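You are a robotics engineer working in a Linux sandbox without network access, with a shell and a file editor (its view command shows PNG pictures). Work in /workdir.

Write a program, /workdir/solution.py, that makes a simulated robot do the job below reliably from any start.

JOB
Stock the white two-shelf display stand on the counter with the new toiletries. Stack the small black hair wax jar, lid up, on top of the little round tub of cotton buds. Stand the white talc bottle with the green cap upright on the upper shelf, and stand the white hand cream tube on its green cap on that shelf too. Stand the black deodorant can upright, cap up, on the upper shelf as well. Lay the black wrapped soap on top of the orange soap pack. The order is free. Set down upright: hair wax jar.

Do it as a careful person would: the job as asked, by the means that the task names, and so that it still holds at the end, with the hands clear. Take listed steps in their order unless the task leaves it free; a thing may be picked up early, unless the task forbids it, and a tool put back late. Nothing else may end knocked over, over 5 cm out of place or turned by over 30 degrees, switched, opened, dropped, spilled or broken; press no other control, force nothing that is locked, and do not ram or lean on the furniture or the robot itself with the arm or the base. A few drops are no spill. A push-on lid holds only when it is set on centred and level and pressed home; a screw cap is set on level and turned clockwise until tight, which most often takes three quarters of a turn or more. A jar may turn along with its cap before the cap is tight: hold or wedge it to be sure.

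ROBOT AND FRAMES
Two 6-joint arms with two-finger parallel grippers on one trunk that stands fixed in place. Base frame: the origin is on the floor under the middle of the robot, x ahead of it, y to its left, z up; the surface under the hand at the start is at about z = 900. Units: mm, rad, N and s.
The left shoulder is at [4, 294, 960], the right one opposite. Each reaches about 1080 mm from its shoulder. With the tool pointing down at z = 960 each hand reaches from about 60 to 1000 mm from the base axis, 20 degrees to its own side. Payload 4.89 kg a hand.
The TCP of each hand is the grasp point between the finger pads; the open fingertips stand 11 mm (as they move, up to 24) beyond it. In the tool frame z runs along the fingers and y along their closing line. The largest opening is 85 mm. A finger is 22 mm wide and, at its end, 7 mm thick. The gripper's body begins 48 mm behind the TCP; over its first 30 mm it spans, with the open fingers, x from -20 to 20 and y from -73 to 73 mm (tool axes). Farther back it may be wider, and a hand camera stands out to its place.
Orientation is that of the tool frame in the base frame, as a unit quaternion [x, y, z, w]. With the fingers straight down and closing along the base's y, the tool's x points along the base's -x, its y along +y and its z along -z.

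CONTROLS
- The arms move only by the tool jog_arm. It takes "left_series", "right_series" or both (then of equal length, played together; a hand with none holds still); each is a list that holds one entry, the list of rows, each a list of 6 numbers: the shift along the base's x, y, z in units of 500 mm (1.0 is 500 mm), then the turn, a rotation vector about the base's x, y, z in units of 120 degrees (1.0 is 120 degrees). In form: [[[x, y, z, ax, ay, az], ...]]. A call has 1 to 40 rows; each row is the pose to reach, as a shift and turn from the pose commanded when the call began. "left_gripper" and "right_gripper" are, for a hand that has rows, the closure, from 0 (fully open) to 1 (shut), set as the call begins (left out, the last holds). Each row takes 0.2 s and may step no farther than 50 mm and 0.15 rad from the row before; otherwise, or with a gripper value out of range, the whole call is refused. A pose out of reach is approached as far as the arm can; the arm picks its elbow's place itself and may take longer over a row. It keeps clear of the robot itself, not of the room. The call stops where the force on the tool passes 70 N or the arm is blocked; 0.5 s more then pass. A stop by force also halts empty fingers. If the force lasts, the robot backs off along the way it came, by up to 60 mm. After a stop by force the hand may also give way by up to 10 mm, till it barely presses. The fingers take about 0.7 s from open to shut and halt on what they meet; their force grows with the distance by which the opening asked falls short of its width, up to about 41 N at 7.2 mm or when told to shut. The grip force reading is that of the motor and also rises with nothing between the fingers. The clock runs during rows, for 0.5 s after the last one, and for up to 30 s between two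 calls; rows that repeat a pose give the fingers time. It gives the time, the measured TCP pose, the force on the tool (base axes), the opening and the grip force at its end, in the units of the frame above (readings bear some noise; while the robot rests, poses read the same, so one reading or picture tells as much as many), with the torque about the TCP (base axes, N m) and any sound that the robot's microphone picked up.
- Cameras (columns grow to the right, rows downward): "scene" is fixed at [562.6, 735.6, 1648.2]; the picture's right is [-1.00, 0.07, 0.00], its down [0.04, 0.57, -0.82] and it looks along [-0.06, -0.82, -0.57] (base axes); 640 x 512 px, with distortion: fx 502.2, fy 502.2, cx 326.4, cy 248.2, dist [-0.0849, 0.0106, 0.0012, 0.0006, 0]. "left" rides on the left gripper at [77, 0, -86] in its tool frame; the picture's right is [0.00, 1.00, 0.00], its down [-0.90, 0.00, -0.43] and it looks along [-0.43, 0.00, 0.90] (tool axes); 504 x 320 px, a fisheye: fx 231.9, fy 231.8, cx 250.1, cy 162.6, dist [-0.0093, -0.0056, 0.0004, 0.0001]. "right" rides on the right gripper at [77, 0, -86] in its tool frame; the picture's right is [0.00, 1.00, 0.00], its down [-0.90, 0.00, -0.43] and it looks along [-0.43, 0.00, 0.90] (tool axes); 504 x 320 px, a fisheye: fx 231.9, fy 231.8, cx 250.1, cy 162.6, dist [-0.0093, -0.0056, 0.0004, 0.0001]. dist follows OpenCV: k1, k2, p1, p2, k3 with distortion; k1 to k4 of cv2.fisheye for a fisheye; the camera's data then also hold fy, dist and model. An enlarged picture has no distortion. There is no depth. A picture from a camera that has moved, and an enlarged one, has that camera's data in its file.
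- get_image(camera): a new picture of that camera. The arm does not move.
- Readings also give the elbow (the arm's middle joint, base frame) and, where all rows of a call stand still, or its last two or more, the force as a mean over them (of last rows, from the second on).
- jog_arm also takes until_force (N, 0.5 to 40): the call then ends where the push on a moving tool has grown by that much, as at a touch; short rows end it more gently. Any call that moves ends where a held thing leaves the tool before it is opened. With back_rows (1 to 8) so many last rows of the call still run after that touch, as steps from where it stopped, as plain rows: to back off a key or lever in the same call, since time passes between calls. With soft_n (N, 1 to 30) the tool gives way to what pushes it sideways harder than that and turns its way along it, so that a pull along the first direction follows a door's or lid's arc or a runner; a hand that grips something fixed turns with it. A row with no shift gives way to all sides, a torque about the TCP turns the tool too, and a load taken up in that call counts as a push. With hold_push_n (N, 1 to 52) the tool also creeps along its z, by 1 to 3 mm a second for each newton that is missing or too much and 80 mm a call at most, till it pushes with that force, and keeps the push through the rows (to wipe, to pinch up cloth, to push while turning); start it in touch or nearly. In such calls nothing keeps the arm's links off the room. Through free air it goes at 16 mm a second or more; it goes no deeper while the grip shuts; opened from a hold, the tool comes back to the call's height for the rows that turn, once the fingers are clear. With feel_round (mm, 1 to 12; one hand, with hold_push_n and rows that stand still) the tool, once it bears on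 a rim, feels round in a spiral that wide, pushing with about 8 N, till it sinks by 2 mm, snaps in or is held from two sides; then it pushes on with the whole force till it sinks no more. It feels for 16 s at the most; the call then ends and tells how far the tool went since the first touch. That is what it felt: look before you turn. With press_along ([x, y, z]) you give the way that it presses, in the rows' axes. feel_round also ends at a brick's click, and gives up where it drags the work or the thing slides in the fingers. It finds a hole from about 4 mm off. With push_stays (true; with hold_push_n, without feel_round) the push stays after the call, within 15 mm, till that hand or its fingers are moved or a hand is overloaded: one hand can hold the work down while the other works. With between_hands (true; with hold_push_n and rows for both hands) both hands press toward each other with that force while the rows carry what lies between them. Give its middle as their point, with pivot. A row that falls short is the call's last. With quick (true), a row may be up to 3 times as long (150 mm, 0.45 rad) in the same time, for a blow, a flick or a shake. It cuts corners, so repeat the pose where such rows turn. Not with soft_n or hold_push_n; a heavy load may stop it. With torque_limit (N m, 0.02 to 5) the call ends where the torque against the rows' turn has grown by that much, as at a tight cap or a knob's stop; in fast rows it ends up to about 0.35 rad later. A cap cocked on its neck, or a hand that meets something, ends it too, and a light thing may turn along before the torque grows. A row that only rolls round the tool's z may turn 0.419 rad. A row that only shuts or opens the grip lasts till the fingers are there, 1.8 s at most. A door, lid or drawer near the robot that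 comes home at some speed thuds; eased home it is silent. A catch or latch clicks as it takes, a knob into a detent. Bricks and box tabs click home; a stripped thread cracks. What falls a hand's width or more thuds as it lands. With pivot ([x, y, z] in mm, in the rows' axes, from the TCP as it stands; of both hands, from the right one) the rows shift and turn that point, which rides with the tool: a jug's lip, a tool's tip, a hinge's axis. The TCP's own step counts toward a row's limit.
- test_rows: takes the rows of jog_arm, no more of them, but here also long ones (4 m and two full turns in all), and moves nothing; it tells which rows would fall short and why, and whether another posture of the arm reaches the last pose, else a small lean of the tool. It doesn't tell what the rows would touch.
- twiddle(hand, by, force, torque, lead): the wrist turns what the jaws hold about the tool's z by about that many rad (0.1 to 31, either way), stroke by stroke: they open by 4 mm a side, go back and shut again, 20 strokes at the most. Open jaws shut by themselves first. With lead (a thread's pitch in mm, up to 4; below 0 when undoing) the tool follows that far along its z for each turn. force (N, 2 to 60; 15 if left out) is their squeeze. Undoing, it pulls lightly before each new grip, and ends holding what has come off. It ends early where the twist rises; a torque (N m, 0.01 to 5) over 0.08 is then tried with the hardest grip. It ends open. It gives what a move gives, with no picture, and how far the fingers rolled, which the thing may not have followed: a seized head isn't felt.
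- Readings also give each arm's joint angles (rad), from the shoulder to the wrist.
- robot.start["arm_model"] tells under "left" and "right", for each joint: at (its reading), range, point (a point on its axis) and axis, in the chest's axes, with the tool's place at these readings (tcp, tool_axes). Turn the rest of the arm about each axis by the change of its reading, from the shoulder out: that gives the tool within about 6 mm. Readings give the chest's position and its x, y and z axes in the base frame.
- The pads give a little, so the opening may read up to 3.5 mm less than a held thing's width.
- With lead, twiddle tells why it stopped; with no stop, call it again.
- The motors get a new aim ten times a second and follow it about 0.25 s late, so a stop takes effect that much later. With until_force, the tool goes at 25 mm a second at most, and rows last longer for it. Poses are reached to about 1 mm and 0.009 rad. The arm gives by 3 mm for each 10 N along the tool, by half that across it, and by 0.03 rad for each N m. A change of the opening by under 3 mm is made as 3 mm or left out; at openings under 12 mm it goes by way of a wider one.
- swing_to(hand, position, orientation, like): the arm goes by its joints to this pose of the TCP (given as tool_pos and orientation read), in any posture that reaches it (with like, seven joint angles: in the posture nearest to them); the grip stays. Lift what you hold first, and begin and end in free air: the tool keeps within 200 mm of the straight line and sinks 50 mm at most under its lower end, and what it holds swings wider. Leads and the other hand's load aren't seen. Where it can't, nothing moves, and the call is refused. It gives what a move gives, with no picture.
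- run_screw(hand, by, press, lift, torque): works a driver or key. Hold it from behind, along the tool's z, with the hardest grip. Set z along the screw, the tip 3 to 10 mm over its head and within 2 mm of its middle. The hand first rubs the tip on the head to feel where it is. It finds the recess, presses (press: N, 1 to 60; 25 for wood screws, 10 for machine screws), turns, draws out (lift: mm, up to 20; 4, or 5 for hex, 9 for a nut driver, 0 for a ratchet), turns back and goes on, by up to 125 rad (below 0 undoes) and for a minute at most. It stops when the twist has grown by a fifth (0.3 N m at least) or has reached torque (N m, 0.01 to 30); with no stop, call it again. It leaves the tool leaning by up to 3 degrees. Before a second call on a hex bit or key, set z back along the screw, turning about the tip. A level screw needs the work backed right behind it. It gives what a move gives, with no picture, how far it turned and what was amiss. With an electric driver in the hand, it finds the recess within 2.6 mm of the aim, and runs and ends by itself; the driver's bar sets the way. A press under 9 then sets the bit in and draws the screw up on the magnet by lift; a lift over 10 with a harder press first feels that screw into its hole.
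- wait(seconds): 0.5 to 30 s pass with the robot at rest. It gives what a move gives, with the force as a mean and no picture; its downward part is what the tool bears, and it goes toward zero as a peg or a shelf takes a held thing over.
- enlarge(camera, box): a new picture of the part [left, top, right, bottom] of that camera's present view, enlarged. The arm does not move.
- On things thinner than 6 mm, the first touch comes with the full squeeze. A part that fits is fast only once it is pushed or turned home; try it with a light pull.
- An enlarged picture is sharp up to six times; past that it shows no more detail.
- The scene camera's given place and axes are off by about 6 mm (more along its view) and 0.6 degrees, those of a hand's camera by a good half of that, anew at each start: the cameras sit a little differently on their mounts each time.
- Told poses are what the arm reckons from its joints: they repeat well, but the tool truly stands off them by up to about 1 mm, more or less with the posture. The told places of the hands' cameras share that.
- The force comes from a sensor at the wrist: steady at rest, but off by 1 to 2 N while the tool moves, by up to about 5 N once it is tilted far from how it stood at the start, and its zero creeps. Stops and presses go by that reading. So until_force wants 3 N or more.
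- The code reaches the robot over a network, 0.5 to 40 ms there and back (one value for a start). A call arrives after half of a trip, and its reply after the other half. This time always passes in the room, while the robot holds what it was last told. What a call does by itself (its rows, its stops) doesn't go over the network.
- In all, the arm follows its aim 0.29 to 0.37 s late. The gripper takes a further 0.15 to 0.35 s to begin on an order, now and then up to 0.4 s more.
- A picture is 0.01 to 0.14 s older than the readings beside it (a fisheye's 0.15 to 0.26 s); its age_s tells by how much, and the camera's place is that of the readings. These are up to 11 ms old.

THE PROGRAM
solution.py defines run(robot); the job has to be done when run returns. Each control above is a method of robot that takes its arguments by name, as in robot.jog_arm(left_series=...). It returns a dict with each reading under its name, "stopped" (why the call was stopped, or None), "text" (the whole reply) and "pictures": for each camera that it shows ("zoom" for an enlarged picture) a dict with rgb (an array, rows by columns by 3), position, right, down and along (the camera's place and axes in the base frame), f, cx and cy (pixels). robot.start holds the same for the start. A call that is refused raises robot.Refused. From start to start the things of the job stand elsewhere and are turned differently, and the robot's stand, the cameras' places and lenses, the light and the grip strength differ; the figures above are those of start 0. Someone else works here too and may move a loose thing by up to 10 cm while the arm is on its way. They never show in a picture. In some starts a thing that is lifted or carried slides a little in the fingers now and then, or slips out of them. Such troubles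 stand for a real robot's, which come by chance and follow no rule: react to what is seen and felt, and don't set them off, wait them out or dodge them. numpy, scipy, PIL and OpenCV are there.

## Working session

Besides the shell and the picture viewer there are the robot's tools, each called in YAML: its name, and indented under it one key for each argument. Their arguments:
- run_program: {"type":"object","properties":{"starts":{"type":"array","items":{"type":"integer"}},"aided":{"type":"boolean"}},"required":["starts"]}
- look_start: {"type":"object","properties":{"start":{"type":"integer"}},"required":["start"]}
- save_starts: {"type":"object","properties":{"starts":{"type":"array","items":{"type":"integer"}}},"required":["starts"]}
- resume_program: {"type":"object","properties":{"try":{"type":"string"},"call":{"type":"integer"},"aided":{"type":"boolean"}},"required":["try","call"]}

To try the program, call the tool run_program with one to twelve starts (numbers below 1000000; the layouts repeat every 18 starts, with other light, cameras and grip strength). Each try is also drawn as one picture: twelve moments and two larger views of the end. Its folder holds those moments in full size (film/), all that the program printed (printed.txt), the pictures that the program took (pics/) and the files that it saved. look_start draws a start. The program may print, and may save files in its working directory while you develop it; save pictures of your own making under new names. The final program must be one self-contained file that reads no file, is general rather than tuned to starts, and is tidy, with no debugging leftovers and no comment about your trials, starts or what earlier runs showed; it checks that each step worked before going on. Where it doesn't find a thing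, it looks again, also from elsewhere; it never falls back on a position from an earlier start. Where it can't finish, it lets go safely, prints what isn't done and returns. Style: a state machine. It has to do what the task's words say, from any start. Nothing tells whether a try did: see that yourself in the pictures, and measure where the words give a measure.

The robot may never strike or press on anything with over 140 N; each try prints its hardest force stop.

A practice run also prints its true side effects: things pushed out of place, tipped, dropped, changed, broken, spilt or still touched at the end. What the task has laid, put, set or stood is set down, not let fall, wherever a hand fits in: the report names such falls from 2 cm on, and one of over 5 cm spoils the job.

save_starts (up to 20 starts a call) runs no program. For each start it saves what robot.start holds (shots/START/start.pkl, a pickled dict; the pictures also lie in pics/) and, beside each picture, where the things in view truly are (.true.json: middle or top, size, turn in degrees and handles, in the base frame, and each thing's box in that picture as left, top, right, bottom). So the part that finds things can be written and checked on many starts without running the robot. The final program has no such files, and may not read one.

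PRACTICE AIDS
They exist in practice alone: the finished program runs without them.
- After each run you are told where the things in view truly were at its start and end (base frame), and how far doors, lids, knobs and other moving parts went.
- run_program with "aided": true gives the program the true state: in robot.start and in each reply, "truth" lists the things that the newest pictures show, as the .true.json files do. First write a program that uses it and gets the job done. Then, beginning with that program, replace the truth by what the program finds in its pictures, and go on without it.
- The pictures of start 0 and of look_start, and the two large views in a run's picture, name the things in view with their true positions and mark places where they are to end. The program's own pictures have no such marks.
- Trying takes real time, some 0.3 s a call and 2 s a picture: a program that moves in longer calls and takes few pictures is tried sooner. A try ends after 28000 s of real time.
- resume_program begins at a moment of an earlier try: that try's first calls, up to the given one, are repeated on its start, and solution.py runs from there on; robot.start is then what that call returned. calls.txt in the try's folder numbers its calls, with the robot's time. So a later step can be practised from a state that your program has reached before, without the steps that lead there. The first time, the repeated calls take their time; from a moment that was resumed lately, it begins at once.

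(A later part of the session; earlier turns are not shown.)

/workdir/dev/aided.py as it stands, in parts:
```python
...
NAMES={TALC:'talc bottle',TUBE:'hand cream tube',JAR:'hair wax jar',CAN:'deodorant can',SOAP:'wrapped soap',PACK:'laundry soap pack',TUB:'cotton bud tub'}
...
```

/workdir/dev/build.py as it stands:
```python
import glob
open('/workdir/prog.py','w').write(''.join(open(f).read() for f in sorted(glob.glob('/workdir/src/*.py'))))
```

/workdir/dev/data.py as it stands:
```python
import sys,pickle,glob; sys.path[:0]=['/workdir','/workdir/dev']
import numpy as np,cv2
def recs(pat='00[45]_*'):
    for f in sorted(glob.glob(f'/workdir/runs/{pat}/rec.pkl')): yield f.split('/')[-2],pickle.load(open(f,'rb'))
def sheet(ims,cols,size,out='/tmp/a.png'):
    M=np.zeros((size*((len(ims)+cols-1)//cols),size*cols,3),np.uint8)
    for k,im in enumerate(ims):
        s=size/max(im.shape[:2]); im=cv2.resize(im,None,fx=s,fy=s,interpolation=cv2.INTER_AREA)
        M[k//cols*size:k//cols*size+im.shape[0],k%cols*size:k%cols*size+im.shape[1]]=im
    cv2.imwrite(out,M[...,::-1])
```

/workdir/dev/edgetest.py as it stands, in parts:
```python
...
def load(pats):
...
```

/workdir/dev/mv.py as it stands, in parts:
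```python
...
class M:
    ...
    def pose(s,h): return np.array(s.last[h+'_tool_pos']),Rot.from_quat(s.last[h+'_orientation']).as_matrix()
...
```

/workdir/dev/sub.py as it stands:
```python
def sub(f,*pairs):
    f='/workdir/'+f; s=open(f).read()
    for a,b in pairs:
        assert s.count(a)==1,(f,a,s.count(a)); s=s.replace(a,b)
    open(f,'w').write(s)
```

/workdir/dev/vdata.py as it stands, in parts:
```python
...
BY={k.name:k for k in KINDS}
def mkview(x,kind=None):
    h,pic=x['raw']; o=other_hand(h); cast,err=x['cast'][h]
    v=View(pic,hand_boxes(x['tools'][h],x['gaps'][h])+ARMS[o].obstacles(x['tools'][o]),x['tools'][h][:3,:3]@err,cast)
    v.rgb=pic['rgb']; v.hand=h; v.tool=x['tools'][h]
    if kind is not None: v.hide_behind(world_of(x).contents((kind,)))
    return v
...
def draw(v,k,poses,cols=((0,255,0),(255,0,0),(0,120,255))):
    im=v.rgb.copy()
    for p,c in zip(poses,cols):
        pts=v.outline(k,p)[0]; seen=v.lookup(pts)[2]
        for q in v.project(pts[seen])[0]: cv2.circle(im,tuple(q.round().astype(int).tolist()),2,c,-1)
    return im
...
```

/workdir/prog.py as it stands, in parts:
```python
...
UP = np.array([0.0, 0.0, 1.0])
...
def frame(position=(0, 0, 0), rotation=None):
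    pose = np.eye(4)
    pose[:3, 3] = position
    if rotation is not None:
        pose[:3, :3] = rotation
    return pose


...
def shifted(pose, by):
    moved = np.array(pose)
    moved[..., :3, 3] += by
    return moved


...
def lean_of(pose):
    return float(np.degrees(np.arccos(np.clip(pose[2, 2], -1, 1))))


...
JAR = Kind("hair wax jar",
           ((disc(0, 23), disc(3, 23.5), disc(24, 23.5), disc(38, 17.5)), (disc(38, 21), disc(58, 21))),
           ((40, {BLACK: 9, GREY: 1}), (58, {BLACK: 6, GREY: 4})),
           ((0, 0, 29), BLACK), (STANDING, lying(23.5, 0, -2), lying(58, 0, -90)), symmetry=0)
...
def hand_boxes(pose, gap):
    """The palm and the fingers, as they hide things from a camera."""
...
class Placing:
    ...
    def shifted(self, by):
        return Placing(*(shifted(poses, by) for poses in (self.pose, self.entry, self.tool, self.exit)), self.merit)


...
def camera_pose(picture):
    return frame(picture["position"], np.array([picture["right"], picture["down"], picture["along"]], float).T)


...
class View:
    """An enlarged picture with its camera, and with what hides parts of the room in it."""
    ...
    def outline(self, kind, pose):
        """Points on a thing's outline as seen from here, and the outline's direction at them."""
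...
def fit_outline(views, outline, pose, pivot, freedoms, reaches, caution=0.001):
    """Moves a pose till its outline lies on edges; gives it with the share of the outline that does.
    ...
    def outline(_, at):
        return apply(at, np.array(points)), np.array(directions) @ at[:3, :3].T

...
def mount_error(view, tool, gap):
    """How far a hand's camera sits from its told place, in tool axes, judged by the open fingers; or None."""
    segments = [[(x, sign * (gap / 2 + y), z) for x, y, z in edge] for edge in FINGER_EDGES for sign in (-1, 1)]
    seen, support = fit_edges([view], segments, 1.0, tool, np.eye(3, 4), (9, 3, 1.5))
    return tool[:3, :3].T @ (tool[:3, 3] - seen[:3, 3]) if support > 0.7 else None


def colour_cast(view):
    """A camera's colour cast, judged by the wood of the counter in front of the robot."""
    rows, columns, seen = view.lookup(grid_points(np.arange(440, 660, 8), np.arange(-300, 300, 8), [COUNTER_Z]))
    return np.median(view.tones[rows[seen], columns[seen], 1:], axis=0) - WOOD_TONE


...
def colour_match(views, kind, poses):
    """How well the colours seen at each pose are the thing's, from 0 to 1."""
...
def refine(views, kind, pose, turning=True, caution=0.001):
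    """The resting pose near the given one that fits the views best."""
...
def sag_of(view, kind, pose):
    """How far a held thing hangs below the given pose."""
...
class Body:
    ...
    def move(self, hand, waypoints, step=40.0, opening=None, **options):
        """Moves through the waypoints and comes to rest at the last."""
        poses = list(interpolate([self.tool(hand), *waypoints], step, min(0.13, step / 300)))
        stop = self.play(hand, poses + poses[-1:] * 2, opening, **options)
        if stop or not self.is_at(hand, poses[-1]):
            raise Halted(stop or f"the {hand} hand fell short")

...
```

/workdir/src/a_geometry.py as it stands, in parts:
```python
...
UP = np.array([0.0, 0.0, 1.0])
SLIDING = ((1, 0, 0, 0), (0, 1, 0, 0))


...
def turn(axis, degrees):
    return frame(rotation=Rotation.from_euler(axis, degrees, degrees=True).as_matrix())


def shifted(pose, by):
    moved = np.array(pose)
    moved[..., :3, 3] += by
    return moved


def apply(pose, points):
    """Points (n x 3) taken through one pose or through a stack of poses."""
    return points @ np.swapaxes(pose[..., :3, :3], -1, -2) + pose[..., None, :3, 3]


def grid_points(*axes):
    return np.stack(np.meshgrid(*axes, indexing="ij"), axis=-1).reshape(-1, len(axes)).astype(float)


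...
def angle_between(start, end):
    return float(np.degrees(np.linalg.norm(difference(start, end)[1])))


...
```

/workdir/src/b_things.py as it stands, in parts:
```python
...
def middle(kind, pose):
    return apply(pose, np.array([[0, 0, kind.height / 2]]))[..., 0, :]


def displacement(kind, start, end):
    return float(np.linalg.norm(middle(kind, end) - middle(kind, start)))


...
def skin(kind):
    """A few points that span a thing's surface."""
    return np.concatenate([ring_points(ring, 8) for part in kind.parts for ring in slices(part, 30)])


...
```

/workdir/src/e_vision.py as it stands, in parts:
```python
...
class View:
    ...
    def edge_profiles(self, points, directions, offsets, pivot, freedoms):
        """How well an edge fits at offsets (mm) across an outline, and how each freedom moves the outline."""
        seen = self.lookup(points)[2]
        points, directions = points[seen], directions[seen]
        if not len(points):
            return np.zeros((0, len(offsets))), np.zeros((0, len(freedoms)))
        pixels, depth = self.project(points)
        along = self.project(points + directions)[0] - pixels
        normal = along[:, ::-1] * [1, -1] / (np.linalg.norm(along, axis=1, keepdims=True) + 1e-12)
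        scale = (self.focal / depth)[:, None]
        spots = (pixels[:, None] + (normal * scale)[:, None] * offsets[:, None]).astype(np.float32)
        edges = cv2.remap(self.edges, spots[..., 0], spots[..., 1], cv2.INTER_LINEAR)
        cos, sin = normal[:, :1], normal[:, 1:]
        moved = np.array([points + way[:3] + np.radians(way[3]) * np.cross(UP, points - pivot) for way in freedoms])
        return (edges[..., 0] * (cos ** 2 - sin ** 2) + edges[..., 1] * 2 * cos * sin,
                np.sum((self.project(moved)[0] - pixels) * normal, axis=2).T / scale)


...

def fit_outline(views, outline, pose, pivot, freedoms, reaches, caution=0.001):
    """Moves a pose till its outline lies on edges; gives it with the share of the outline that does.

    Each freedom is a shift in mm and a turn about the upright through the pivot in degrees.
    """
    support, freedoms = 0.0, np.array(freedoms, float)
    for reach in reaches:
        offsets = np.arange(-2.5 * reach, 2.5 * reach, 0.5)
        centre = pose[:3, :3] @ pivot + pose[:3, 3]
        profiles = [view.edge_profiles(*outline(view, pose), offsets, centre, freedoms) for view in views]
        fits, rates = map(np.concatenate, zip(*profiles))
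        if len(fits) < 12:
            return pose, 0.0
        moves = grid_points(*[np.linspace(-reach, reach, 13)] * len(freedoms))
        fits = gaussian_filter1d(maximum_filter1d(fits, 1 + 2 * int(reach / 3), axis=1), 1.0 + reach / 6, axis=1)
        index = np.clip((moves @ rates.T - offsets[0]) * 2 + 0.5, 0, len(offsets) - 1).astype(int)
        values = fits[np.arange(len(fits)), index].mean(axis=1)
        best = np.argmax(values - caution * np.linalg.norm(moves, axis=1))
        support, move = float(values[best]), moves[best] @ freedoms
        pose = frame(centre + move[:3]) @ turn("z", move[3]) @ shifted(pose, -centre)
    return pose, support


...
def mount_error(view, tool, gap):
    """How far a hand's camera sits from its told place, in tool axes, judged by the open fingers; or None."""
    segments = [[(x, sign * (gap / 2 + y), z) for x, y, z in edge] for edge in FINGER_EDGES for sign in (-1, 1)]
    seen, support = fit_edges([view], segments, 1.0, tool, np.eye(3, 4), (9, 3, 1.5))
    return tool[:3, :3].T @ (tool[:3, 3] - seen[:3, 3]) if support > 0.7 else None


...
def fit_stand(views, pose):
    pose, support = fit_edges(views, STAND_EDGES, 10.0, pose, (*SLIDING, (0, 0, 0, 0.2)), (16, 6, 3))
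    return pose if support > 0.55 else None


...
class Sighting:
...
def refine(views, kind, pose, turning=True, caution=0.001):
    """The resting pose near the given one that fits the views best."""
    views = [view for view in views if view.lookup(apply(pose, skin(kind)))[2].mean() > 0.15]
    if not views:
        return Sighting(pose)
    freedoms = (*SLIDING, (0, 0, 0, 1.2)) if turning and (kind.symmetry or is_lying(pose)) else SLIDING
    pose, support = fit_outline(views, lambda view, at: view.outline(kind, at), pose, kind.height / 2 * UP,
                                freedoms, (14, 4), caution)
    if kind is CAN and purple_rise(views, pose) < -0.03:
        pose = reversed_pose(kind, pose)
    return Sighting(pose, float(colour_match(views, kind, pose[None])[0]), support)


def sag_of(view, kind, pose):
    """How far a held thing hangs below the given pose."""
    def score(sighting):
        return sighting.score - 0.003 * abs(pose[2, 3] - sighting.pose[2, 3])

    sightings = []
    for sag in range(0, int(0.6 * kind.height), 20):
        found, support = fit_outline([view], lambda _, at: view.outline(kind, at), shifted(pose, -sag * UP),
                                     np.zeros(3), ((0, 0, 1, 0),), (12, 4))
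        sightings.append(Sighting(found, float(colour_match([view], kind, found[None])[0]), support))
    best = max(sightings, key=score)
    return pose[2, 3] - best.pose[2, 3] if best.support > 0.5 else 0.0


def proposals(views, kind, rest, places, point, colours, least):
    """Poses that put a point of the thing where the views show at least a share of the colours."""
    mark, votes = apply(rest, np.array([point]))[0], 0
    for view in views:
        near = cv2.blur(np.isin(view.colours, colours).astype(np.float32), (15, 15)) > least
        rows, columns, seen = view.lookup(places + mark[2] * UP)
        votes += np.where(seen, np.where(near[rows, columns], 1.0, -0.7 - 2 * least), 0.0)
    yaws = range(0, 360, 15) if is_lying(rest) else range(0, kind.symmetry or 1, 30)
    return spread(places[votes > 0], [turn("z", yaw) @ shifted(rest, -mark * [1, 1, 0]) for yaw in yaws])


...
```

View /tmp/a.png

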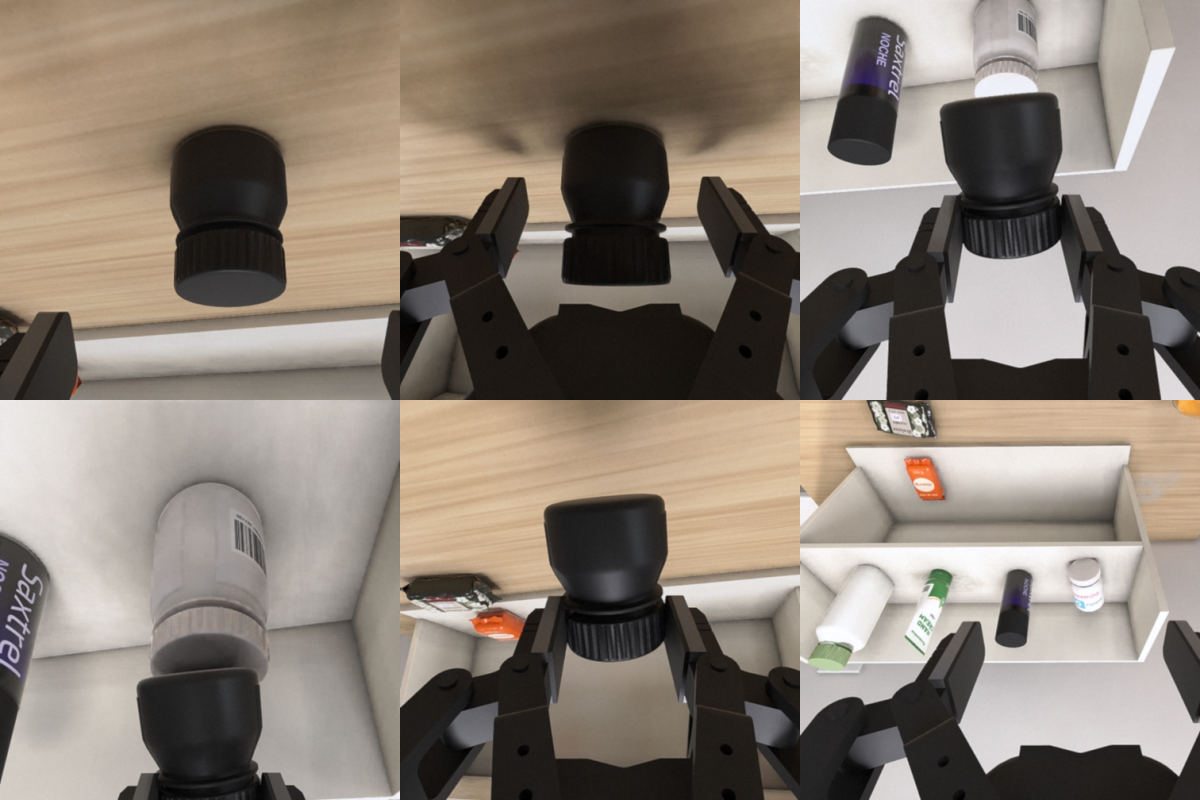

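```bash
cd /workdir && cat dev/vdata.py; cat > dev/t91.py <<'EOF'
import sys,json; sys.path[:0]=['/workdir','/workdir/dev']
from prog import *
import prog
def pic(run,n):
    d=json.load(open(f'/workdir/runs/{run}/pics/{n}_zoom.json')); d['rgb']=cv2.imread(f'/workdir/runs/{run}/pics/{n}_zoom.png')[...,::-1].copy(); return d
R='013_start91'
l=json.load(open(f'/workdir/runs/{R}/pics/000_left.json'))
mount=frame((77,0,-86),np.array([[0,1,0],[-0.9026,0,-0.4305],[-0.4305,0,0.9026]]).T)
def tool(p): return camera_pose(p)@np.linalg.inv(mount)
cast=colour_cast(View(pic(R,'002')))
p=pic(R,'003'); err=mount_error(View(p),tool(p),85.2); print(cast,err)
def view(n,gap):
    p=pic(R,n); t=tool(p); return View(p,hand_boxes(t,gap),t[:3,:3]@err,cast),t
v,t=view('110',79); s=refine([v],JAR,frame((538,130,900))); print(s.pose[:3,3],s.colour,s.support,t[:3,3])
inside=np.linalg.inv(s.pose)@t
for n in('115','125'):
    v,t=view(n,42); pose=t@np.linalg.inv(inside); print(n,pose[:3,3],lean_of(pose),sag_of(v,JAR,pose))
    for sag in range(0,44,4):
        f,sup=fit_outline([v],lambda _,at:v.outline(JAR,at),shifted(pose,-sag*UP),np.zeros(3),((0,0,1,0),),(2,))
        print('  ',sag,round(sup,2),round(float(colour_match([v],JAR,f[None])[0]),2),end=';')
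    print()
EOF
python3 dev/t91.py
```

```text
from data import *
import prog
from prog import *
from aided import true_pose,NAMES
START=pickle.load(open('/workdir/shots/0/start.pkl','rb')); ARMS={h:Arm(START,h) for h in HANDS}
BY={k.name:k for k in KINDS}
def mkview(x,kind=None):
    h,pic=x['raw']; o=other_hand(h); cast,err=x['cast'][h]
    v=View(pic,hand_boxes(x['tools'][h],x['gaps'][h])+ARMS[o].obstacles(x['tools'][o]),x['tools'][h][:3,:3]@err,cast)
    v.rgb=pic['rgb']; v.hand=h; v.tool=x['tools'][h]
    if kind is not None: v.hide_behind(world_of(x).contents((kind,)))
    return v
def world_of(x):
    return World(x['stand'],{BY[n]:p for n,p in x['things'].items()})
def draw(v,k,poses,cols=((0,255,0),(255,0,0),(0,120,255))):
    im=v.rgb.copy()
    for p,c in zip(poses,cols):
        pts=v.outline(k,p)[0]; seen=v.lookup(pts)[2]
        for q in v.project(pts[seen])[0]: cv2.circle(im,tuple(q.round().astype(int).tolist()),2,c,-1)
    return im
PAL=np.array([(0,0,0),(120,120,120),(255,255,255),(200,160,110),(255,120,0),(0,130,0),(130,255,130),(160,0,255),(255,0,0)],np.uint8)
[0.01168716 0.00109808] [ 0.29998903 -4.0074     -9.00515702]
[543.66666667 127.         900.        ] 0.8319379324992903 0.8366107188923128 [540.96974015 127.66273576 931.32681099]
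115 [ 794.85661985  217.0928925  1368.16306851] 0.5762802409335658 0.0
   0 -0.12 0.33;   4 -0.09 0.25;   8 -0.06 0.7;   12 -0.05 0.69;   16 0.09 0.83;   20 0.19 0.85;   24 0.22 0.86;   28 0.2 0.82;   32 -0.03 0.8;   36 -0.02 0.81;   40 0.02 0.88;
125 [ 487.46263415  123.5407787  1010.01854992] 0.4849370046490977 0.0
   0 -0.14 0.27;   4 -0.1 0.28;   8 -0.0 0.69;   12 0.0 0.68;   16 0.17 0.85;   20 0.21 0.86;   24 0.23 0.88;   28 0.21 0.89;   32 -0.1 0.78;   36 -0.11 0.78;   40 0.03 0.83;
```

```bash
cd /workdir && cat > solution.py <<'EOF'
def run(robot):
    print(robot.start['left_tool_pos'], robot.start['left_force'], robot.start['stopped'])
    r = robot.enlarge(camera='left', box=[100, 0, 400, 300])
    for t in r['truth']:
        if 'jar' in t['name'] or 'tub' == t['name'][-3:]: print(t['name'], t['centre'], t['tilt'], t['foot_top_z'])
EOF
```

```text
(no output)
```

resume_program:
  try: "013_start91"
  call: 99
  aided: true

```text
start 91: the program ran to its end; ended at 197 s after 1 calls; force stops 0; side effects: hair wax/cap is still touched; picture: runs/014_start91/film.png
truly, at the start (base frame, mm): hair wax jar middle [538.0, 130.0, 928.0], turned 90.0 degrees; cotton bud tub middle [886.0, 200.0, 1215.0], turned 90.0 degrees; talc bottle middle [619.0, -327.0, 981.0], turned 47.0 degrees; upper display shelf top [886.0, 0.0, 1174.0], turned 0.0 degrees; hand cream tube middle [487.0, 231.0, 970.0], turned -146.0 degrees; deodorant can middle [606.0, 240.0, 924.0], turned 90.0 degrees; wrapped soap middle [710.0, -150.0, 917.0], turned -8.0 degrees; laundry soap pack middle [836.0, -150.0, 929.0], turned 90.0 degrees; lid middle [630.0, 360.0, 1129.0], turned -100.0 degrees
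truly, at the end (base frame, mm): hair wax jar middle [887.0, 196.0, 1292.0], turned 85.0 degrees; cotton bud tub middle [886.0, 200.0, 1215.0], turned 90.0 degrees; talc bottle middle [882.0, -181.0, 1255.0], turned 3.0 degrees; upper display shelf top [886.0, 0.0, 1174.0], turned 0.0 degrees; hand cream tube middle [880.0, -61.0, 1244.0], turned -177.0 degrees; deodorant can middle [885.0, 79.0, 1232.0], turned 95.0 degrees; wrapped soap middle [710.0, -150.0, 917.0], turned -8.0 degrees; laundry soap pack middle [836.0, -150.0, 929.0], turned 90.0 degrees; hair wax lid middle [901.0, 196.0, 1312.0], turned 85.0 degrees; cotton bud lid middle [886.0, 200.0, 1253.0], turned 90.0 degrees; deodorant cap middle [885.0, 79.0, 1282.0], turned 95.0 degrees; display stand middle [870.0, 0.0, 1100.0], turned 0.0 degrees; lid middle [630.0, 360.0, 1129.0], turned -100.0 degrees; talc cap middle [882.0, -181.0, 1329.0], turned 3.0 degrees; orange juice bottle middle [630.0, 360.0, 1016.0], turned -100.0 degrees
truly, parts that move: light switch rocker turns from -7 (shut) to 7 (open) degrees: 7 at the start, 7 to 7 on the way, 7 at the end; top drawer unit drawer slides from 0 (shut) to 475 (open) mm: 0 at the start, 0 to 0 on the way, 0 at the end; second drawer unit drawer slides from 0 (shut) to 475 (open) mm: 0 at the start, 0 to 0 on the way, 0 at the end
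[884.6, 199.4, 1327.6] [-0.2, -2.0, 1.4] stopped in row 3 (left hand): the force on the tool changed by as much as was asked; the commanded pose now lies on the row's line, as far along as the tool got
hair wax jar [887.0, 196.0, 1292.0] 35 [1255.0, 1330.0]
cotton bud tub [886.0, 200.0, 1215.0] 0 [1174.0, 1256.0]
```

```bash
cd /workdir && cat > solution.py <<'EOF'
def run(robot):
    print(robot.start['left_tool_pos'])
    def show():
        r = robot.enlarge(camera='left', box=[100, 0, 400, 300])
        for t in r['truth']:
            if 'jar' in t['name'] or 'tub' == t['name'][-3:]: print(t['name'], t['centre'], t['tilt'], t['foot_top_z'], end='; ')
        print()
    show()
    for k in range(3):
        r = robot.jog_arm(left_series=[[[0, 0, -0.002 * (i + 1), 0, 0, 0] for i in range(4)]])
        print(r['left_tool_pos'], r['left_force'], end=' '); show()
    r = robot.jog_arm(left_series=[[[0, 0, 0.02 * (i + 1), 0, 0, 0] for i in range(4)]]); show()
EOF
```

```text
(no output)
```

resume_program:
  try: "013_start91"
  call: 97
  aided: true

```text
start 91: the program ran to its end; ended at 201 s after 9 calls; force stops 0; side effects: hair wax/cap is still touched; picture: runs/015_start91/film.png
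truly, at the start (base frame, mm): hair wax jar middle [538.0, 130.0, 928.0], turned 90.0 degrees; cotton bud tub middle [886.0, 200.0, 1215.0], turned 90.0 degrees; talc bottle middle [619.0, -327.0, 981.0], turned 47.0 degrees; upper display shelf top [886.0, 0.0, 1174.0], turned 0.0 degrees; hand cream tube middle [487.0, 231.0, 970.0], turned -146.0 degrees; deodorant can middle [606.0, 240.0, 924.0], turned 90.0 degrees; wrapped soap middle [710.0, -150.0, 917.0], turned -8.0 degrees; laundry soap pack middle [836.0, -150.0, 929.0], turned 90.0 degrees; lid middle [630.0, 360.0, 1129.0], turned -100.0 degrees
truly, at the end (base frame, mm): hair wax jar middle [888.0, 196.0, 1316.0], turned 85.0 degrees; cotton bud tub middle [885.0, 200.0, 1215.0], turned 90.0 degrees; talc bottle middle [882.0, -181.0, 1255.0], turned 3.0 degrees; upper display shelf top [886.0, 0.0, 1174.0], turned 0.0 degrees; hand cream tube middle [880.0, -61.0, 1244.0], turned -177.0 degrees; deodorant can middle [885.0, 79.0, 1232.0], turned 95.0 degrees; wrapped soap middle [710.0, -150.0, 917.0], turned -8.0 degrees; laundry soap pack middle [836.0, -150.0, 929.0], turned 90.0 degrees; hair wax lid middle [901.0, 195.0, 1335.0], turned 85.0 degrees; cotton bud lid middle [885.0, 200.0, 1253.0], turned 90.0 degrees; deodorant cap middle [885.0, 79.0, 1282.0], turned 95.0 degrees; display stand middle [870.0, 0.0, 1100.0], turned 0.0 degrees; lid middle [630.0, 360.0, 1129.0], turned -100.0 degrees; talc cap middle [882.0, -181.0, 1329.0], turned 3.0 degrees
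truly, parts that move: light switch rocker turns from -7 (shut) to 7 (open) degrees: 7 at the start, 7 to 7 on the way, 7 at the end; top drawer unit drawer slides from 0 (shut) to 475 (open) mm: 0 at the start, 0 to 0 on the way, 0 at the end; second drawer unit drawer slides from 0 (shut) to 475 (open) mm: 0 at the start, 0 to 0 on the way, 0 at the end
[884.5, 199.5, 1327.3]
hair wax jar [888.0, 196.0, 1292.0] 34 [1255.0, 1330.0]; cotton bud tub [886.0, 200.0, 1215.0] 0 [1174.0, 1256.0]; 
[883.7, 199.2, 1326.8] [0.4, -2.3, 12.6] hair wax jar [887.0, 196.0, 1292.0] 34 [1255.0, 1330.0]; cotton bud tub [886.0, 200.0, 1215.0] 0 [1174.0, 1256.0]; 
[882.6, 199.0, 1326.6] [0.7, -1.9, 18.9] hair wax jar [886.0, 196.0, 1292.0] 33 [1254.0, 1330.0]; cotton bud tub [885.0, 200.0, 1215.0] 1 [1173.0, 1256.0]; 
[881.8, 198.8, 1326.7] [0.8, -2.0, 22.9] hair wax jar [886.0, 196.0, 1292.0] 33 [1254.0, 1329.0]; cotton bud tub [885.0, 199.0, 1215.0] 1 [1173.0, 1256.0]; 
hair wax jar [888.0, 196.0, 1316.0] 35 [1278.0, 1354.0]; cotton bud tub [885.0, 200.0, 1215.0] 0 [1174.0, 1256.0];
```

```bash
cd /workdir && cp prog.py solution.py
cd dev && python3 - <<'EOF'
from vdata import *
import collections
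c=collections.Counter()
for name,rec in recs('0[01][089]_*'):
    for x in rec: c[name[:3],x['tag']]+=1
print(c)
EOF
grep -h " sag " ../runs/010*/log.txt | awk '{print $2,$(NF-4),$(NF-2),$NF}' | tr '\n' ';'; grep -n "def true_pose" -A16 aided.py
```

```text
Counter({('009', 'survey'): 519, ('010', 'survey'): 360, ('010', 'aim'): 68, ('010', 'check_hold'): 67, ('010', 'reach'): 66, ('009', 'aim'): 62, ('009', 'reach'): 57, ('009', 'find_stand'): 48, ('009', 'verify'): 44, ('010', 'verify'): 41, ('010', 'find_stand'): 32, ('008', 'survey'): 24, ('009', 'check_base'): 19, ('010', 'bring_in'): 17, ('008', 'aim'): 10, ('008', 'reach'): 10, ('008', 'verify'): 10, ('008', 'find_stand'): 8, ('008', 'check_base'): 4})
talc 0.0 2.2 1;hand -5.3 -0.0 9;hair -0.7 0.9 0;deodorant -2.7 -0.5 0;wrapped -0.7 -0.2 0;talc 0.0 1.5 1;hand 0.0 0.3 0;deodorant -0.7 -0.7 0;hair -0.7 0.2 1;wrapped 0.7 -0.2 0;talc -2.7 0.9 0;hand -2.0 -0.6 0;hair -2.0 0.2 1;wrapped -1.3 0.4 1;wrapped -0.7 0.1 0;wrapped -1.3 0.2 0;hand 6.0 1.9 1;deodorant 5.3 7.1 5;hair -1.3 -0.1 0;wrapped 0.7 1.3 0;talc 2.0 2.0 0;hand 0.0 -0.6 0;deodorant -2.0 -0.9 0;hair -2.7 -0.5 0;wrapped 1.3 1.0 0;wrapped 1.3 0.7 1;wrapped 0.0 0.1 0;talc -12.0 -0.9 0;hair -2.0 -0.8 0;wrapped -0.7 -0.1 0;wrapped -0.7 0.7 1;deodorant 0.7 11.4 90;deodorant -0.7 -0.2 1;talc 0.0 6.3 3;hand -6.0 -1.1 9;deodorant 3.3 5.0 1;wrapped 0.0 0.1 0;hair 0.0 41.8 22;hair 0.0 41.3 22;hair 2.0 3.7 3;talc 0.0 0.7 0;hand 34.0 35.1 1;hand -0.7 1.0 1;hand -1.3 0.6 0;deodorant 0.0 2.0 0;hair 0.7 4.0 2;wrapped 0.0 1.0 0;19:def true_pose(T,kind):
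20-    t=T[NAMES[kind]]; c=np.array(t['centre'])
21-    if kind is CAN and t['tilt']>45:
22-        d=np.array(T['deodorant cap']['centre'])-c if 'deodorant cap' in T else np.array([1.,0,0]); 
23-        return frame((c[0],c[1],900))@turn('z',heading_of(d))@frame((-58,0,0))@lying(24.5)
24-    if t['tilt']>20: return None
25-    return frame((*c[:2],t['foot_top_z'][0]))@turn('z',t['yaw']+(90 if kind in(SOAP,PACK) else 0))
26-def box_points(x,y,z): return np.array(list(itertools.product(x,y,z)),float)
27-def around(kind,pose,m):
28-    P=apply(pose,skin(kind)); return np.concatenate([P+d for d in np.r_[np.eye(3),-np.eye(3)]*m])
29-def run(robot):
30-    spy=Spy(robot); B=Body(spy); W=World(); P=Planner(B.arms,W,B.tool); rec=[]
31-    def shot(tag,cam,pts):
32-        v=B.picture(cam,pts)
33-        if v: rec.append(dict(tag=tag,raw=v.raw,truth=dict(spy.T),tools={h:B.tool(h) for h in HANDS},gaps={h:B.gap(h) for h in HANDS}))
34-    def sync():
35-        x,y,_=spy.T['upper display shelf']['top']; W.stand=frame((x-16,y,900))
```

```bash
cd /workdir && python3 - <<'EOF'
import sys; sys.path.insert(0,'dev')
from sub import sub
sub('src/a_geometry.py',
("SLIDING = ((1, 0, 0, 0), (0, 1, 0, 0))\n",""),
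("def shifted(pose, by):","""def shift_along(axis):
    \"\"\"A freedom of a pose: a shift in mm, then a rotation vector in degrees.\"\"\"
    return np.r_[axis, 0.0, 0.0, 0.0]


def turn_about(axis):
    return np.r_[0.0, 0.0, 0.0, axis]


def moved_by(pose, move, centre):
    \"\"\"The pose after a move made of freedoms, turned about the centre.\"\"\"
    return frame(centre + move[:3], Rotation.from_rotvec(move[3:], degrees=True).as_matrix()) @ shifted(pose, -centre)


def shifted(pose, by):"""))
sub('src/e_vision.py',
("np.radians(way[3]) * np.cross(UP, points - pivot)","np.cross(np.radians(way[3:]), points - pivot)"),
('''def fit_outline(views''','''SLIDING = (shift_along((1, 0, 0)), shift_along((0, 1, 0)))


def fit_outline(views'''),
('''    """Moves a pose till its outline lies on edges; gives it with the share of the outline that does.

    Each freedom is a shift in mm and a turn about the upright through the pivot in degrees.
    """
''','''    """Moves a pose about its pivot till its outline lies on edges; gives it with the share of it that does."""
'''),
("""        support, move = float(values[best]), moves[best] @ freedoms
        pose = frame(centre + move[:3]) @ turn("z", move[3]) @ shifted(pose, -centre)
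""","""        support, pose = float(values[best]), moved_by(pose, moves[best] @ freedoms, centre)
"""),
("np.eye(3, 4), (9, 3, 1.5))","(*SLIDING, shift_along(UP)), (9, 3, 1.5))"),
("(*SLIDING, (0, 0, 0, 0.2))","(*SLIDING, turn_about(0.2 * UP))"),
("(*SLIDING, (0, 0, 0, 1.2))","(*SLIDING, turn_about(1.2 * UP))"))
s=open('src/e_vision.py').read()
a=s.index('def sag_of('); b=s.index('def proposals(')
s=s[:a]+'''def find_held(view, kind, pose, closing):
    """Where a held thing hangs now: it may have slid and swung between the pads from the given pose."""
    ahead, swing = np.cross(closing, UP), 150 / kind.height
    between = (shift_along(UP), shift_along(ahead), turn_about(swing * closing))
    across = (shift_along(closing), turn_about(swing * ahead))

    def fitted(start):
        for freedoms, reaches in ((between, (9,)), (across, (4,)), (between, (3,))):
            start, support = fit_outline([view], lambda _, at: view.outline(kind, at), start, kind.height / 2 * UP,
                                         freedoms, reaches, 0.01)
        return Sighting(start, float(colour_match([view], kind, start[None])[0]), support)

    def worth(sighting):
        return sighting.score - 0.002 * (displacement(kind, pose, sighting.pose) + angle_between(pose, sighting.pose))

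    moves = grid_points(np.arange(0, -max(50, 0.6 * kind.height), -16), [0], np.arange(-2, 3) * 18 / swing) @ between
    return max((fitted(moved_by(pose, move, middle(kind, pose))) for move in moves), key=worth)


'''+s[b:]
open('src/e_vision.py','w').write(s)
EOF
python3 dev/build.py; cat > dev/holdtest.py <<'EOF'
from vdata import *
import time
rows=[]; ims=[]
for name,rec in recs(sys.argv[1]):
    for x in rec:
        if x['tag'] not in('check_hold',) : continue
        k=BY[x['kind']]; v=mkview(x); pose=x['things'][k.name]; t=x['truth'].get(NAMES[k])
        t0=time.time(); s=find_held(v,k,pose,v.tool[:3,1]); dt=time.time()-t0
        d=middle(k,s.pose)-middle(k,pose); low=apply(s.pose,skin(k))[:,2].min()
        big=np.linalg.norm(d)>6 or angle_between(pose,s.pose)>6 or s.score<.45 or abs(low-t['foot_top_z'][0])>5
        rows.append((k.name,s.colour,s.support,np.linalg.norm(d),angle_between(pose,s.pose),low-t['foot_top_z'][0]))
        if big:
            print(name[-2:],x['call'],k.name[:9],f"c{s.colour:.2f} s{s.support:.2f} d{d.round(0)} a{angle_between(pose,s.pose):.0f} lean {lean_of(s.pose):.0f}/{t['tilt']} low err {low-t['foot_top_z'][0]:.0f} {dt:.1f}s")
            ims.append(draw(v,k,[s.pose,pose]))
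for k in set(r[0] for r in rows):
    a=np.array([r[1:] for r in rows if r[0]==k]); print(k,len(a),'median',np.median(a,0).round(2),'min',a.min(0).round(2)[:2])
sheet(ims[:20],5,250)
EOF
cd dev && python3 holdtest.py '010*'
```

```text
63 56 talc bott c0.60 s0.76 d[ 8. -1. -8.] a4 lean 4/1 low err -8 0.2s
63 134 hair wax  c0.69 s0.64 d[ 5.  0. -5.] a44 lean 44/0 low err -12 0.1s
64 95 hair wax  c0.25 s0.15 d[ -1.   0. -16.] a0 lean 0/1 low err -16 0.1s
64 156 wrapped s c0.68 s0.77 d[  0.   0. -14.] a20 lean 20/0 low err -27 0.1s
65 31 talc bott c0.62 s0.74 d[ 5. -0. -5.] a3 lean 3/0 low err -5 0.2s
65 83 hair wax  c0.60 s0.00 d[0. 0. 0.] a0 lean 0/1 low err 0 0.1s
65 144 wrapped s c0.59 s0.69 d[ 0. -0. -1.] a23 lean 23/1 low err -15 0.1s
65 175 wrapped s c0.58 s0.83 d[ 0.  0. -1.] a7 lean 7/0 low err -5 0.1s
68 81 hand crea c0.66 s0.85 d[10. -0. -4.] a12 lean 12/1 low err -4 0.1s
68 95 deodorant c0.86 s0.93 d[ 5. -0. -6.] a3 lean 3/5 low err 1 0.1s
68 110 hair wax  c0.71 s0.80 d[ 9. -2. -5.] a46 lean 46/0 low err -13 0.1s
68 126 wrapped s c0.52 s0.81 d[ 1. -0. -0.] a0 lean 0/0 low err 1 0.1s
69 93 hand crea c0.69 s0.89 d[ 7. -0.  0.] a12 lean 12/0 low err -3 0.1s
69 143 hair wax  c0.83 s0.93 d[-0. -0.  4.] a6 lean 6/0 low err 1 0.1s
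69 144 hair wax  c0.60 s0.00 d[0. 0. 0.] a0 lean 0/0 low err 0 0.1s
69 213 wrapped s c0.59 s0.76 d[0. 0. 0.] a7 lean 7/0 low err -4 0.1s
70 172 hair wax  c0.25 s0.16 d[  0.   0. -14.] a0 lean 0/0 low err -15 0.1s
70 238 wrapped s c0.54 s0.82 d[  1.  -3. -12.] a27 lean 27/0 low err -28 0.1s
70 240 wrapped s c0.64 s0.71 d[ 0. -0.  1.] a0 lean 0/1 low err 2 0.1s
70 241 wrapped s c0.60 s0.80 d[  2.  -3. -12.] a27 lean 27/1 low err -27 0.1s
70 255 deodorant c0.67 s0.92 d[-0. -0.  0.] a0 lean 90/90 low err 11 0.1s
70 309 deodorant c0.87 s0.91 d[-3.  1.  0.] a15 lean 14/1 low err -3 0.1s
71 56 talc bott c0.65 s0.75 d[ 6.  1. -6.] a5 lean 4/3 low err -2 0.2s
71 94 hand crea c0.69 s0.91 d[ 1. -1.  6.] a0 lean 0/9 low err 5 0.1s
71 133 deodorant c0.67 s0.92 d[-2.  0. -4.] a11 lean 11/1 low err -3 0.1s
71 172 wrapped s c0.59 s0.84 d[  1.  -0. -15.] a25 lean 25/0 low err -29 0.1s
71 242 hair wax  c0.87 s0.88 d[ 10.  -1. -34.] a35 lean 35/22 low err 1 0.1s
71 243 hair wax  c0.72 s0.89 d[  9.  -1. -30.] a25 lean 25/22 low err 6 0.0s
71 251 hair wax  c0.95 s0.87 d[ 12.  -1. -34.] a32 lean 32/22 low err 1 0.1s
71 283 hair wax  c0.59 s0.22 d[ -0.  -2. -31.] a18 lean 19/3 low err -33 0.1s
72 30 talc bott c0.73 s0.59 d[ 3. -2. -0.] a0 lean 0/0 low err 0 0.2s
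72 46 hand crea c0.73 s0.85 d[ -4.   5. -32.] a12 lean 12/1 low err 1 0.1s
72 48 hand crea c0.77 s0.77 d[ -2.   1. -15.] a15 lean 15/1 low err -16 0.2s
72 127 hair wax  c0.60 s0.00 d[0. 0. 0.] a0 lean 0/2 low err 4 0.0s
talc bottle 7 median [ 0.71  0.72  5.32  2.26 -2.01] min [0.6  0.59]
wrapped soap 24 median [ 0.65  0.75  1.5   0.   -0.47] min [0.52 0.67]
hair wax jar 19 median [0.83 0.88 3.07 1.29 0.82] min [0.25 0.  ]
hand cream tube 9 median [0.69 0.91 6.22 0.54 0.93] min [0.5  0.77]
deodorant can 8 median [0.82 0.94 2.21 0.59 0.64] min [0.67 0.91]
```

View /tmp/a.png

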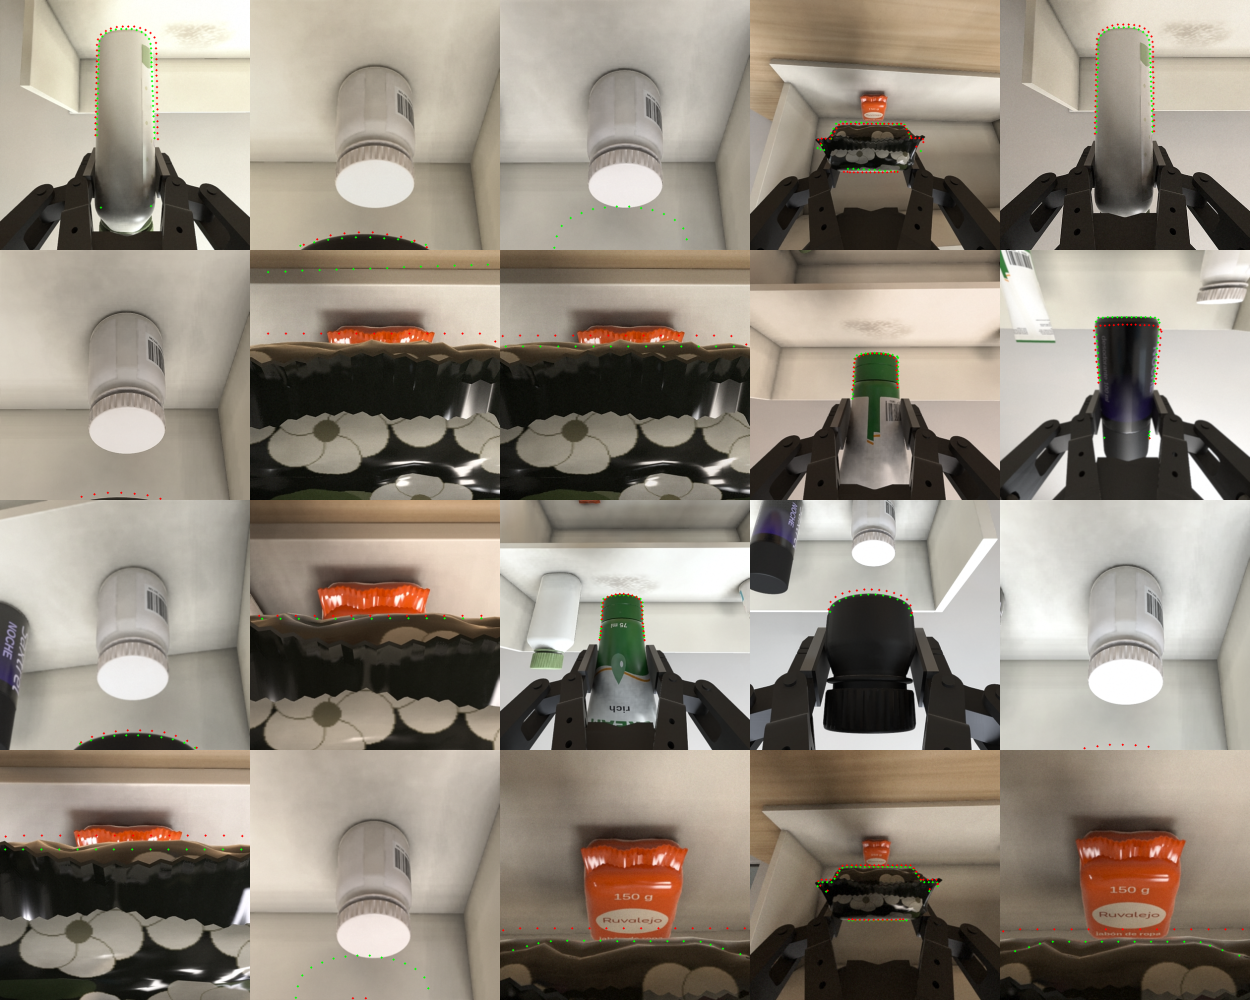

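```bash
cd /workdir && python3 - <<'EOF'
s=open('src/e_vision.py').read()
a=s.index('def find_held('); b=s.index('def proposals(')
s=s[:a]+'''def find_held(view, kind, pose, closing):
    """Where a held thing hangs now: it may have slid and swung between the pads from the given pose.

    A swing is believed only where it explains the picture clearly better than a plain slide.
    """
    freedoms = (shift_along(UP), shift_along(0.6 * np.cross(closing, UP)), shift_along(0.4 * closing))
    rated = []
    for sag, swing in grid_points(np.arange(0, max(50, 0.6 * kind.height), 16), np.arange(-48, 49, 12)):
        start = moved_by(pose, shift_along(-sag * UP) + turn_about(swing * closing), middle(kind, pose))
        found, support = fit_outline([view], lambda _, at: view.outline(kind, at), start, np.zeros(3), freedoms,
                                     (10, 3), 0.008)
        sighting = Sighting(found, float(colour_match([view], kind, found[None])[0]), support)
        doubt = 0.003 * displacement(kind, pose, found) + 0.002 * abs(swing) + 0.1 * (swing != 0)
        rated.append((sighting.score - doubt, sighting))
    return max(rated, key=lambda item: item[0])[1]


'''+s[b:]
open('src/e_vision.py','w').write(s)
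EOF
python3 dev/build.py; cat > dev/holdtest.py <<'EOF'
from vdata import *
import time
rows=[]; ims=[]; syn=[]; rng=np.random.default_rng(0)
for name,rec in recs(sys.argv[1]):
    last=-9
    for x in rec:
        if x['tag'] not in('check_hold','check_rest') : continue
        skip=x['call']==last+1; last=x['call']
        if skip: continue
        k=BY[x['kind']]; v=mkview(x); pose=x['things'][k.name]; t=x['truth'].get(NAMES[k])
        t0=time.time(); s=find_held(v,k,pose,v.tool[:3,1]); dt=time.time()-t0
        d=middle(k,s.pose)-middle(k,pose); low=apply(s.pose,skin(k))[:,2].min()
        big=np.linalg.norm(d)>8 or angle_between(pose,s.pose)>6 or s.support<.6 or s.colour<.5 or abs(low-t['foot_top_z'][0])>6
        rows.append((k.name,s.colour,s.support,np.linalg.norm(d),angle_between(pose,s.pose),low-t['foot_top_z'][0]))
        if big:
            print(name[-2:],x['call'],k.name[:9],f"c{s.colour:.2f} s{s.support:.2f} d{d.round(0)} a{angle_between(pose,s.pose):.0f} lean {lean_of(s.pose):.0f}/{t['tilt']} low err {low-t['foot_top_z'][0]:.0f} {dt:.1f}s")
            ims.append(draw(v,k,[s.pose,pose]))
        elif '-s' in sys.argv:
            for sw in (0,15,-15,30,-30):
                sag=rng.uniform(5,35); c=v.tool[:3,1]
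                b=moved_by(pose,shift_along(sag*UP)+turn_about(sw*c),middle(k,pose)); r=find_held(v,k,b,c)
                syn.append((k.name,sw,r.support,displacement(k,r.pose,s.pose),angle_between(r.pose,s.pose),angle_between(r.pose,b),displacement(k,r.pose,b)))
for k in sorted(set(r[0] for r in rows)):
    a=np.array([r[1:] for r in rows if r[0]==k]); print(k,len(a),'median',np.median(a,0).round(2),'min',a.min(0).round(2)[:2])
    for sw in (0,15,-15,30,-30):
        a=np.array([r[2:] for r in syn if r[:2]==(k,sw)])
        if len(a): print('    ',sw,'sup',a[:,0].min().round(2),'d err',a[:,1].round(0).astype(int).tolist(),'a err',a[:,2].round(0).astype(int).tolist())
sheet(ims[:20],5,250)
EOF
cd dev && python3 holdtest.py '010*' -s; cd ..; sed -i '/^for n in(.115/,$d' dev/t91.py; cat >> dev/t91.py <<'EOF'
for n in('115','125'):
    v,t=view(n,42); pose=t@np.linalg.inv(inside); s=find_held(v,JAR,pose,t[:3,1]); print(n,middle(JAR,s.pose)-middle(JAR,pose),lean_of(s.pose),s.colour,s.support)
EOF
python3 dev/t91.py
```

```text
63 56 talc bott c0.55 s0.76 d[ 8. -1. -5.] a0 lean 0/1 low err -2 0.2s
68 81 hand crea c0.60 s0.91 d[-3.  1. -5.] a12 lean 12/1 low err -5 0.2s
68 95 deodorant c0.87 s0.88 d[ 5. -0. -6.] a0 lean 0/5 low err 1 0.1s
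70 255 deodorant c0.67 s0.92 d[-0. -0.  0.] a0 lean 90/90 low err 11 0.1s
71 56 talc bott c0.57 s0.72 d[ 8.  1. -4.] a0 lean 0/3 low err 2 0.2s
71 242 hair wax  c0.88 s0.84 d[  8.  -2. -33.] a36 lean 36/22 low err 2 0.1s
71 251 hair wax  c0.95 s0.79 d[  8.  -2. -33.] a36 lean 36/22 low err 1 0.1s
72 46 hand crea c0.72 s0.88 d[ -1.  -1. -34.] a0 lean 0/1 low err 1 0.2s
72 74 hand crea c0.48 s0.94 d[0. 0. 1.] a0 lean 0/0 low err 2 0.2s
deodorant can 8 median [0.82 0.94 1.14 0.   1.03] min [0.67 0.88]
     0 sup 0.81 d err [0, 1, 0, 3, 6, 1] a err [0, 0, 0, 0, 0, 0]
     15 sup 0.89 d err [4, 1, 1, 3, 2, 2] a err [9, 3, 9, 3, 9, 3]
     -15 sup 0.83 d err [4, 3, 5, 2, 5, 5] a err [15, 15, 15, 15, 15, 15]
     30 sup 0.86 d err [2, 3, 1, 1, 2, 2] a err [6, 6, 6, 6, 6, 6]
     -30 sup 0.68 d err [2, 2, 1, 3, 5, 10] a err [6, 18, 6, 18, 30, 30]
hair wax jar 10 median [0.84 0.92 1.97 0.   1.19] min [0.83 0.79]
     0 sup 0.86 d err [2, 0, 3, 0, 2, 1, 1, 0] a err [0, 0, 0, 0, 0, 0, 0, 0]
     15 sup 0.85 d err [1, 3, 1, 2, 1, 1, 1, 2] a err [3, 3, 3, 3, 3, 9, 3, 15]
     -15 sup 0.82 d err [1, 4, 2, 2, 2, 2, 2, 4] a err [15, 15, 15, 15, 15, 15, 15, 15]
     30 sup 0.75 d err [3, 2, 1, 1, 1, 1, 2, 5] a err [6, 6, 6, 6, 6, 6, 6, 30]
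     -30 sup 0.9 d err [2, 3, 2, 1, 2, 2, 0, 2] a err [6, 6, 6, 6, 6, 6, 6, 6]
hand cream tube 9 median [0.6  0.94 5.1  0.   0.89] min [0.48 0.83]
     0 sup 0.81 d err [2, 0, 23, 25, 1, 1] a err [0, 0, 0, 0, 0, 0]
     15 sup 0.75 d err [4, 6, 6, 21, 4, 10] a err [15, 15, 15, 9, 15, 15]
     -15 sup 0.78 d err [5, 6, 22, 9, 1, 10] a err [15, 15, 15, 15, 3, 15]
     30 sup 0.81 d err [1, 21, 2, 25, 1, 5] a err [6, 6, 6, 6, 6, 6]
     -30 sup 0.63 d err [1, 4, 2, 9, 1, 14] a err [6, 6, 6, 30, 6, 30]
talc bottle 7 median [ 0.71  0.71  4.91  0.   -0.36] min [0.55 0.61]
     0 sup 0.61 d err [1, 2, 2, 10, 0] a err [0, 0, 0, 0, 0]
     15 sup 0.57 d err [2, 6, 1, 10, 2] a err [3, 9, 3, 3, 3]
     -15 sup 0.36 d err [2, 11, 2, 11, 30] a err [3, 15, 3, 3, 15]
     30 sup 0.54 d err [4, 4, 4, 12, 4] a err [6, 6, 6, 6, 6]
     -30 sup 0.44 d err [4, 33, 4, 9, 5] a err [6, 30, 6, 6, 6]
wrapped soap 13 median [0.7  0.73 1.33 0.   0.06] min [0.61 0.68]
     0 sup 0.7 d err [1, 1, 1, 2, 1, 2, 0, 1, 0, 1, 0, 28, 1] a err [0, 0, 0, 0, 0, 0, 0, 0, 0, 0, 0, 12, 0]
     15 sup 0.5 d err [32, 17, 2, 9, 17, 17, 15, 6, 17, 3, 9, 30, 15] a err [15, 15, 3, 9, 21, 51, 15, 15, 15, 3, 15, 15, 21]
     -15 sup 0.52 d err [5, 2, 13, 12, 13, 4, 8, 12, 5, 6, 14, 6, 36] a err [3, 3, 15, 15, 15, 3, 15, 15, 3, 3, 15, 3, 15]
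     30 sup 0.53 d err [23, 17, 14, 15, 21, 29, 17, 17, 18, 23, 29, 10, 19] a err [30, 30, 30, 30, 30, 30, 30, 30, 30, 30, 42, 30, 66]
     -30 sup 0.57 d err [25, 11, 9, 18, 21, 25, 12, 22, 6, 16, 16, 8, 21] a err [54, 18, 30, 30, 30, 66, 30, 30, 30, 18, 30, 6, 30]
[0.01168716 0.00109808] [ 0.29998903 -4.0074     -9.00515702]
[543.66666667 127.         900.        ] 0.8319379324992903 0.8366107188923128 [540.96974015 127.66273576 931.32681099]
115 [ -3.9699   -3.9552  -26.51288] 0.5762802409335658 0.815328102705782 0.6812367805875192
125 [  2.80162667  -3.9571     -25.99561333] 0.4849370046490977 0.9539213947912117 0.6221394220960764
```

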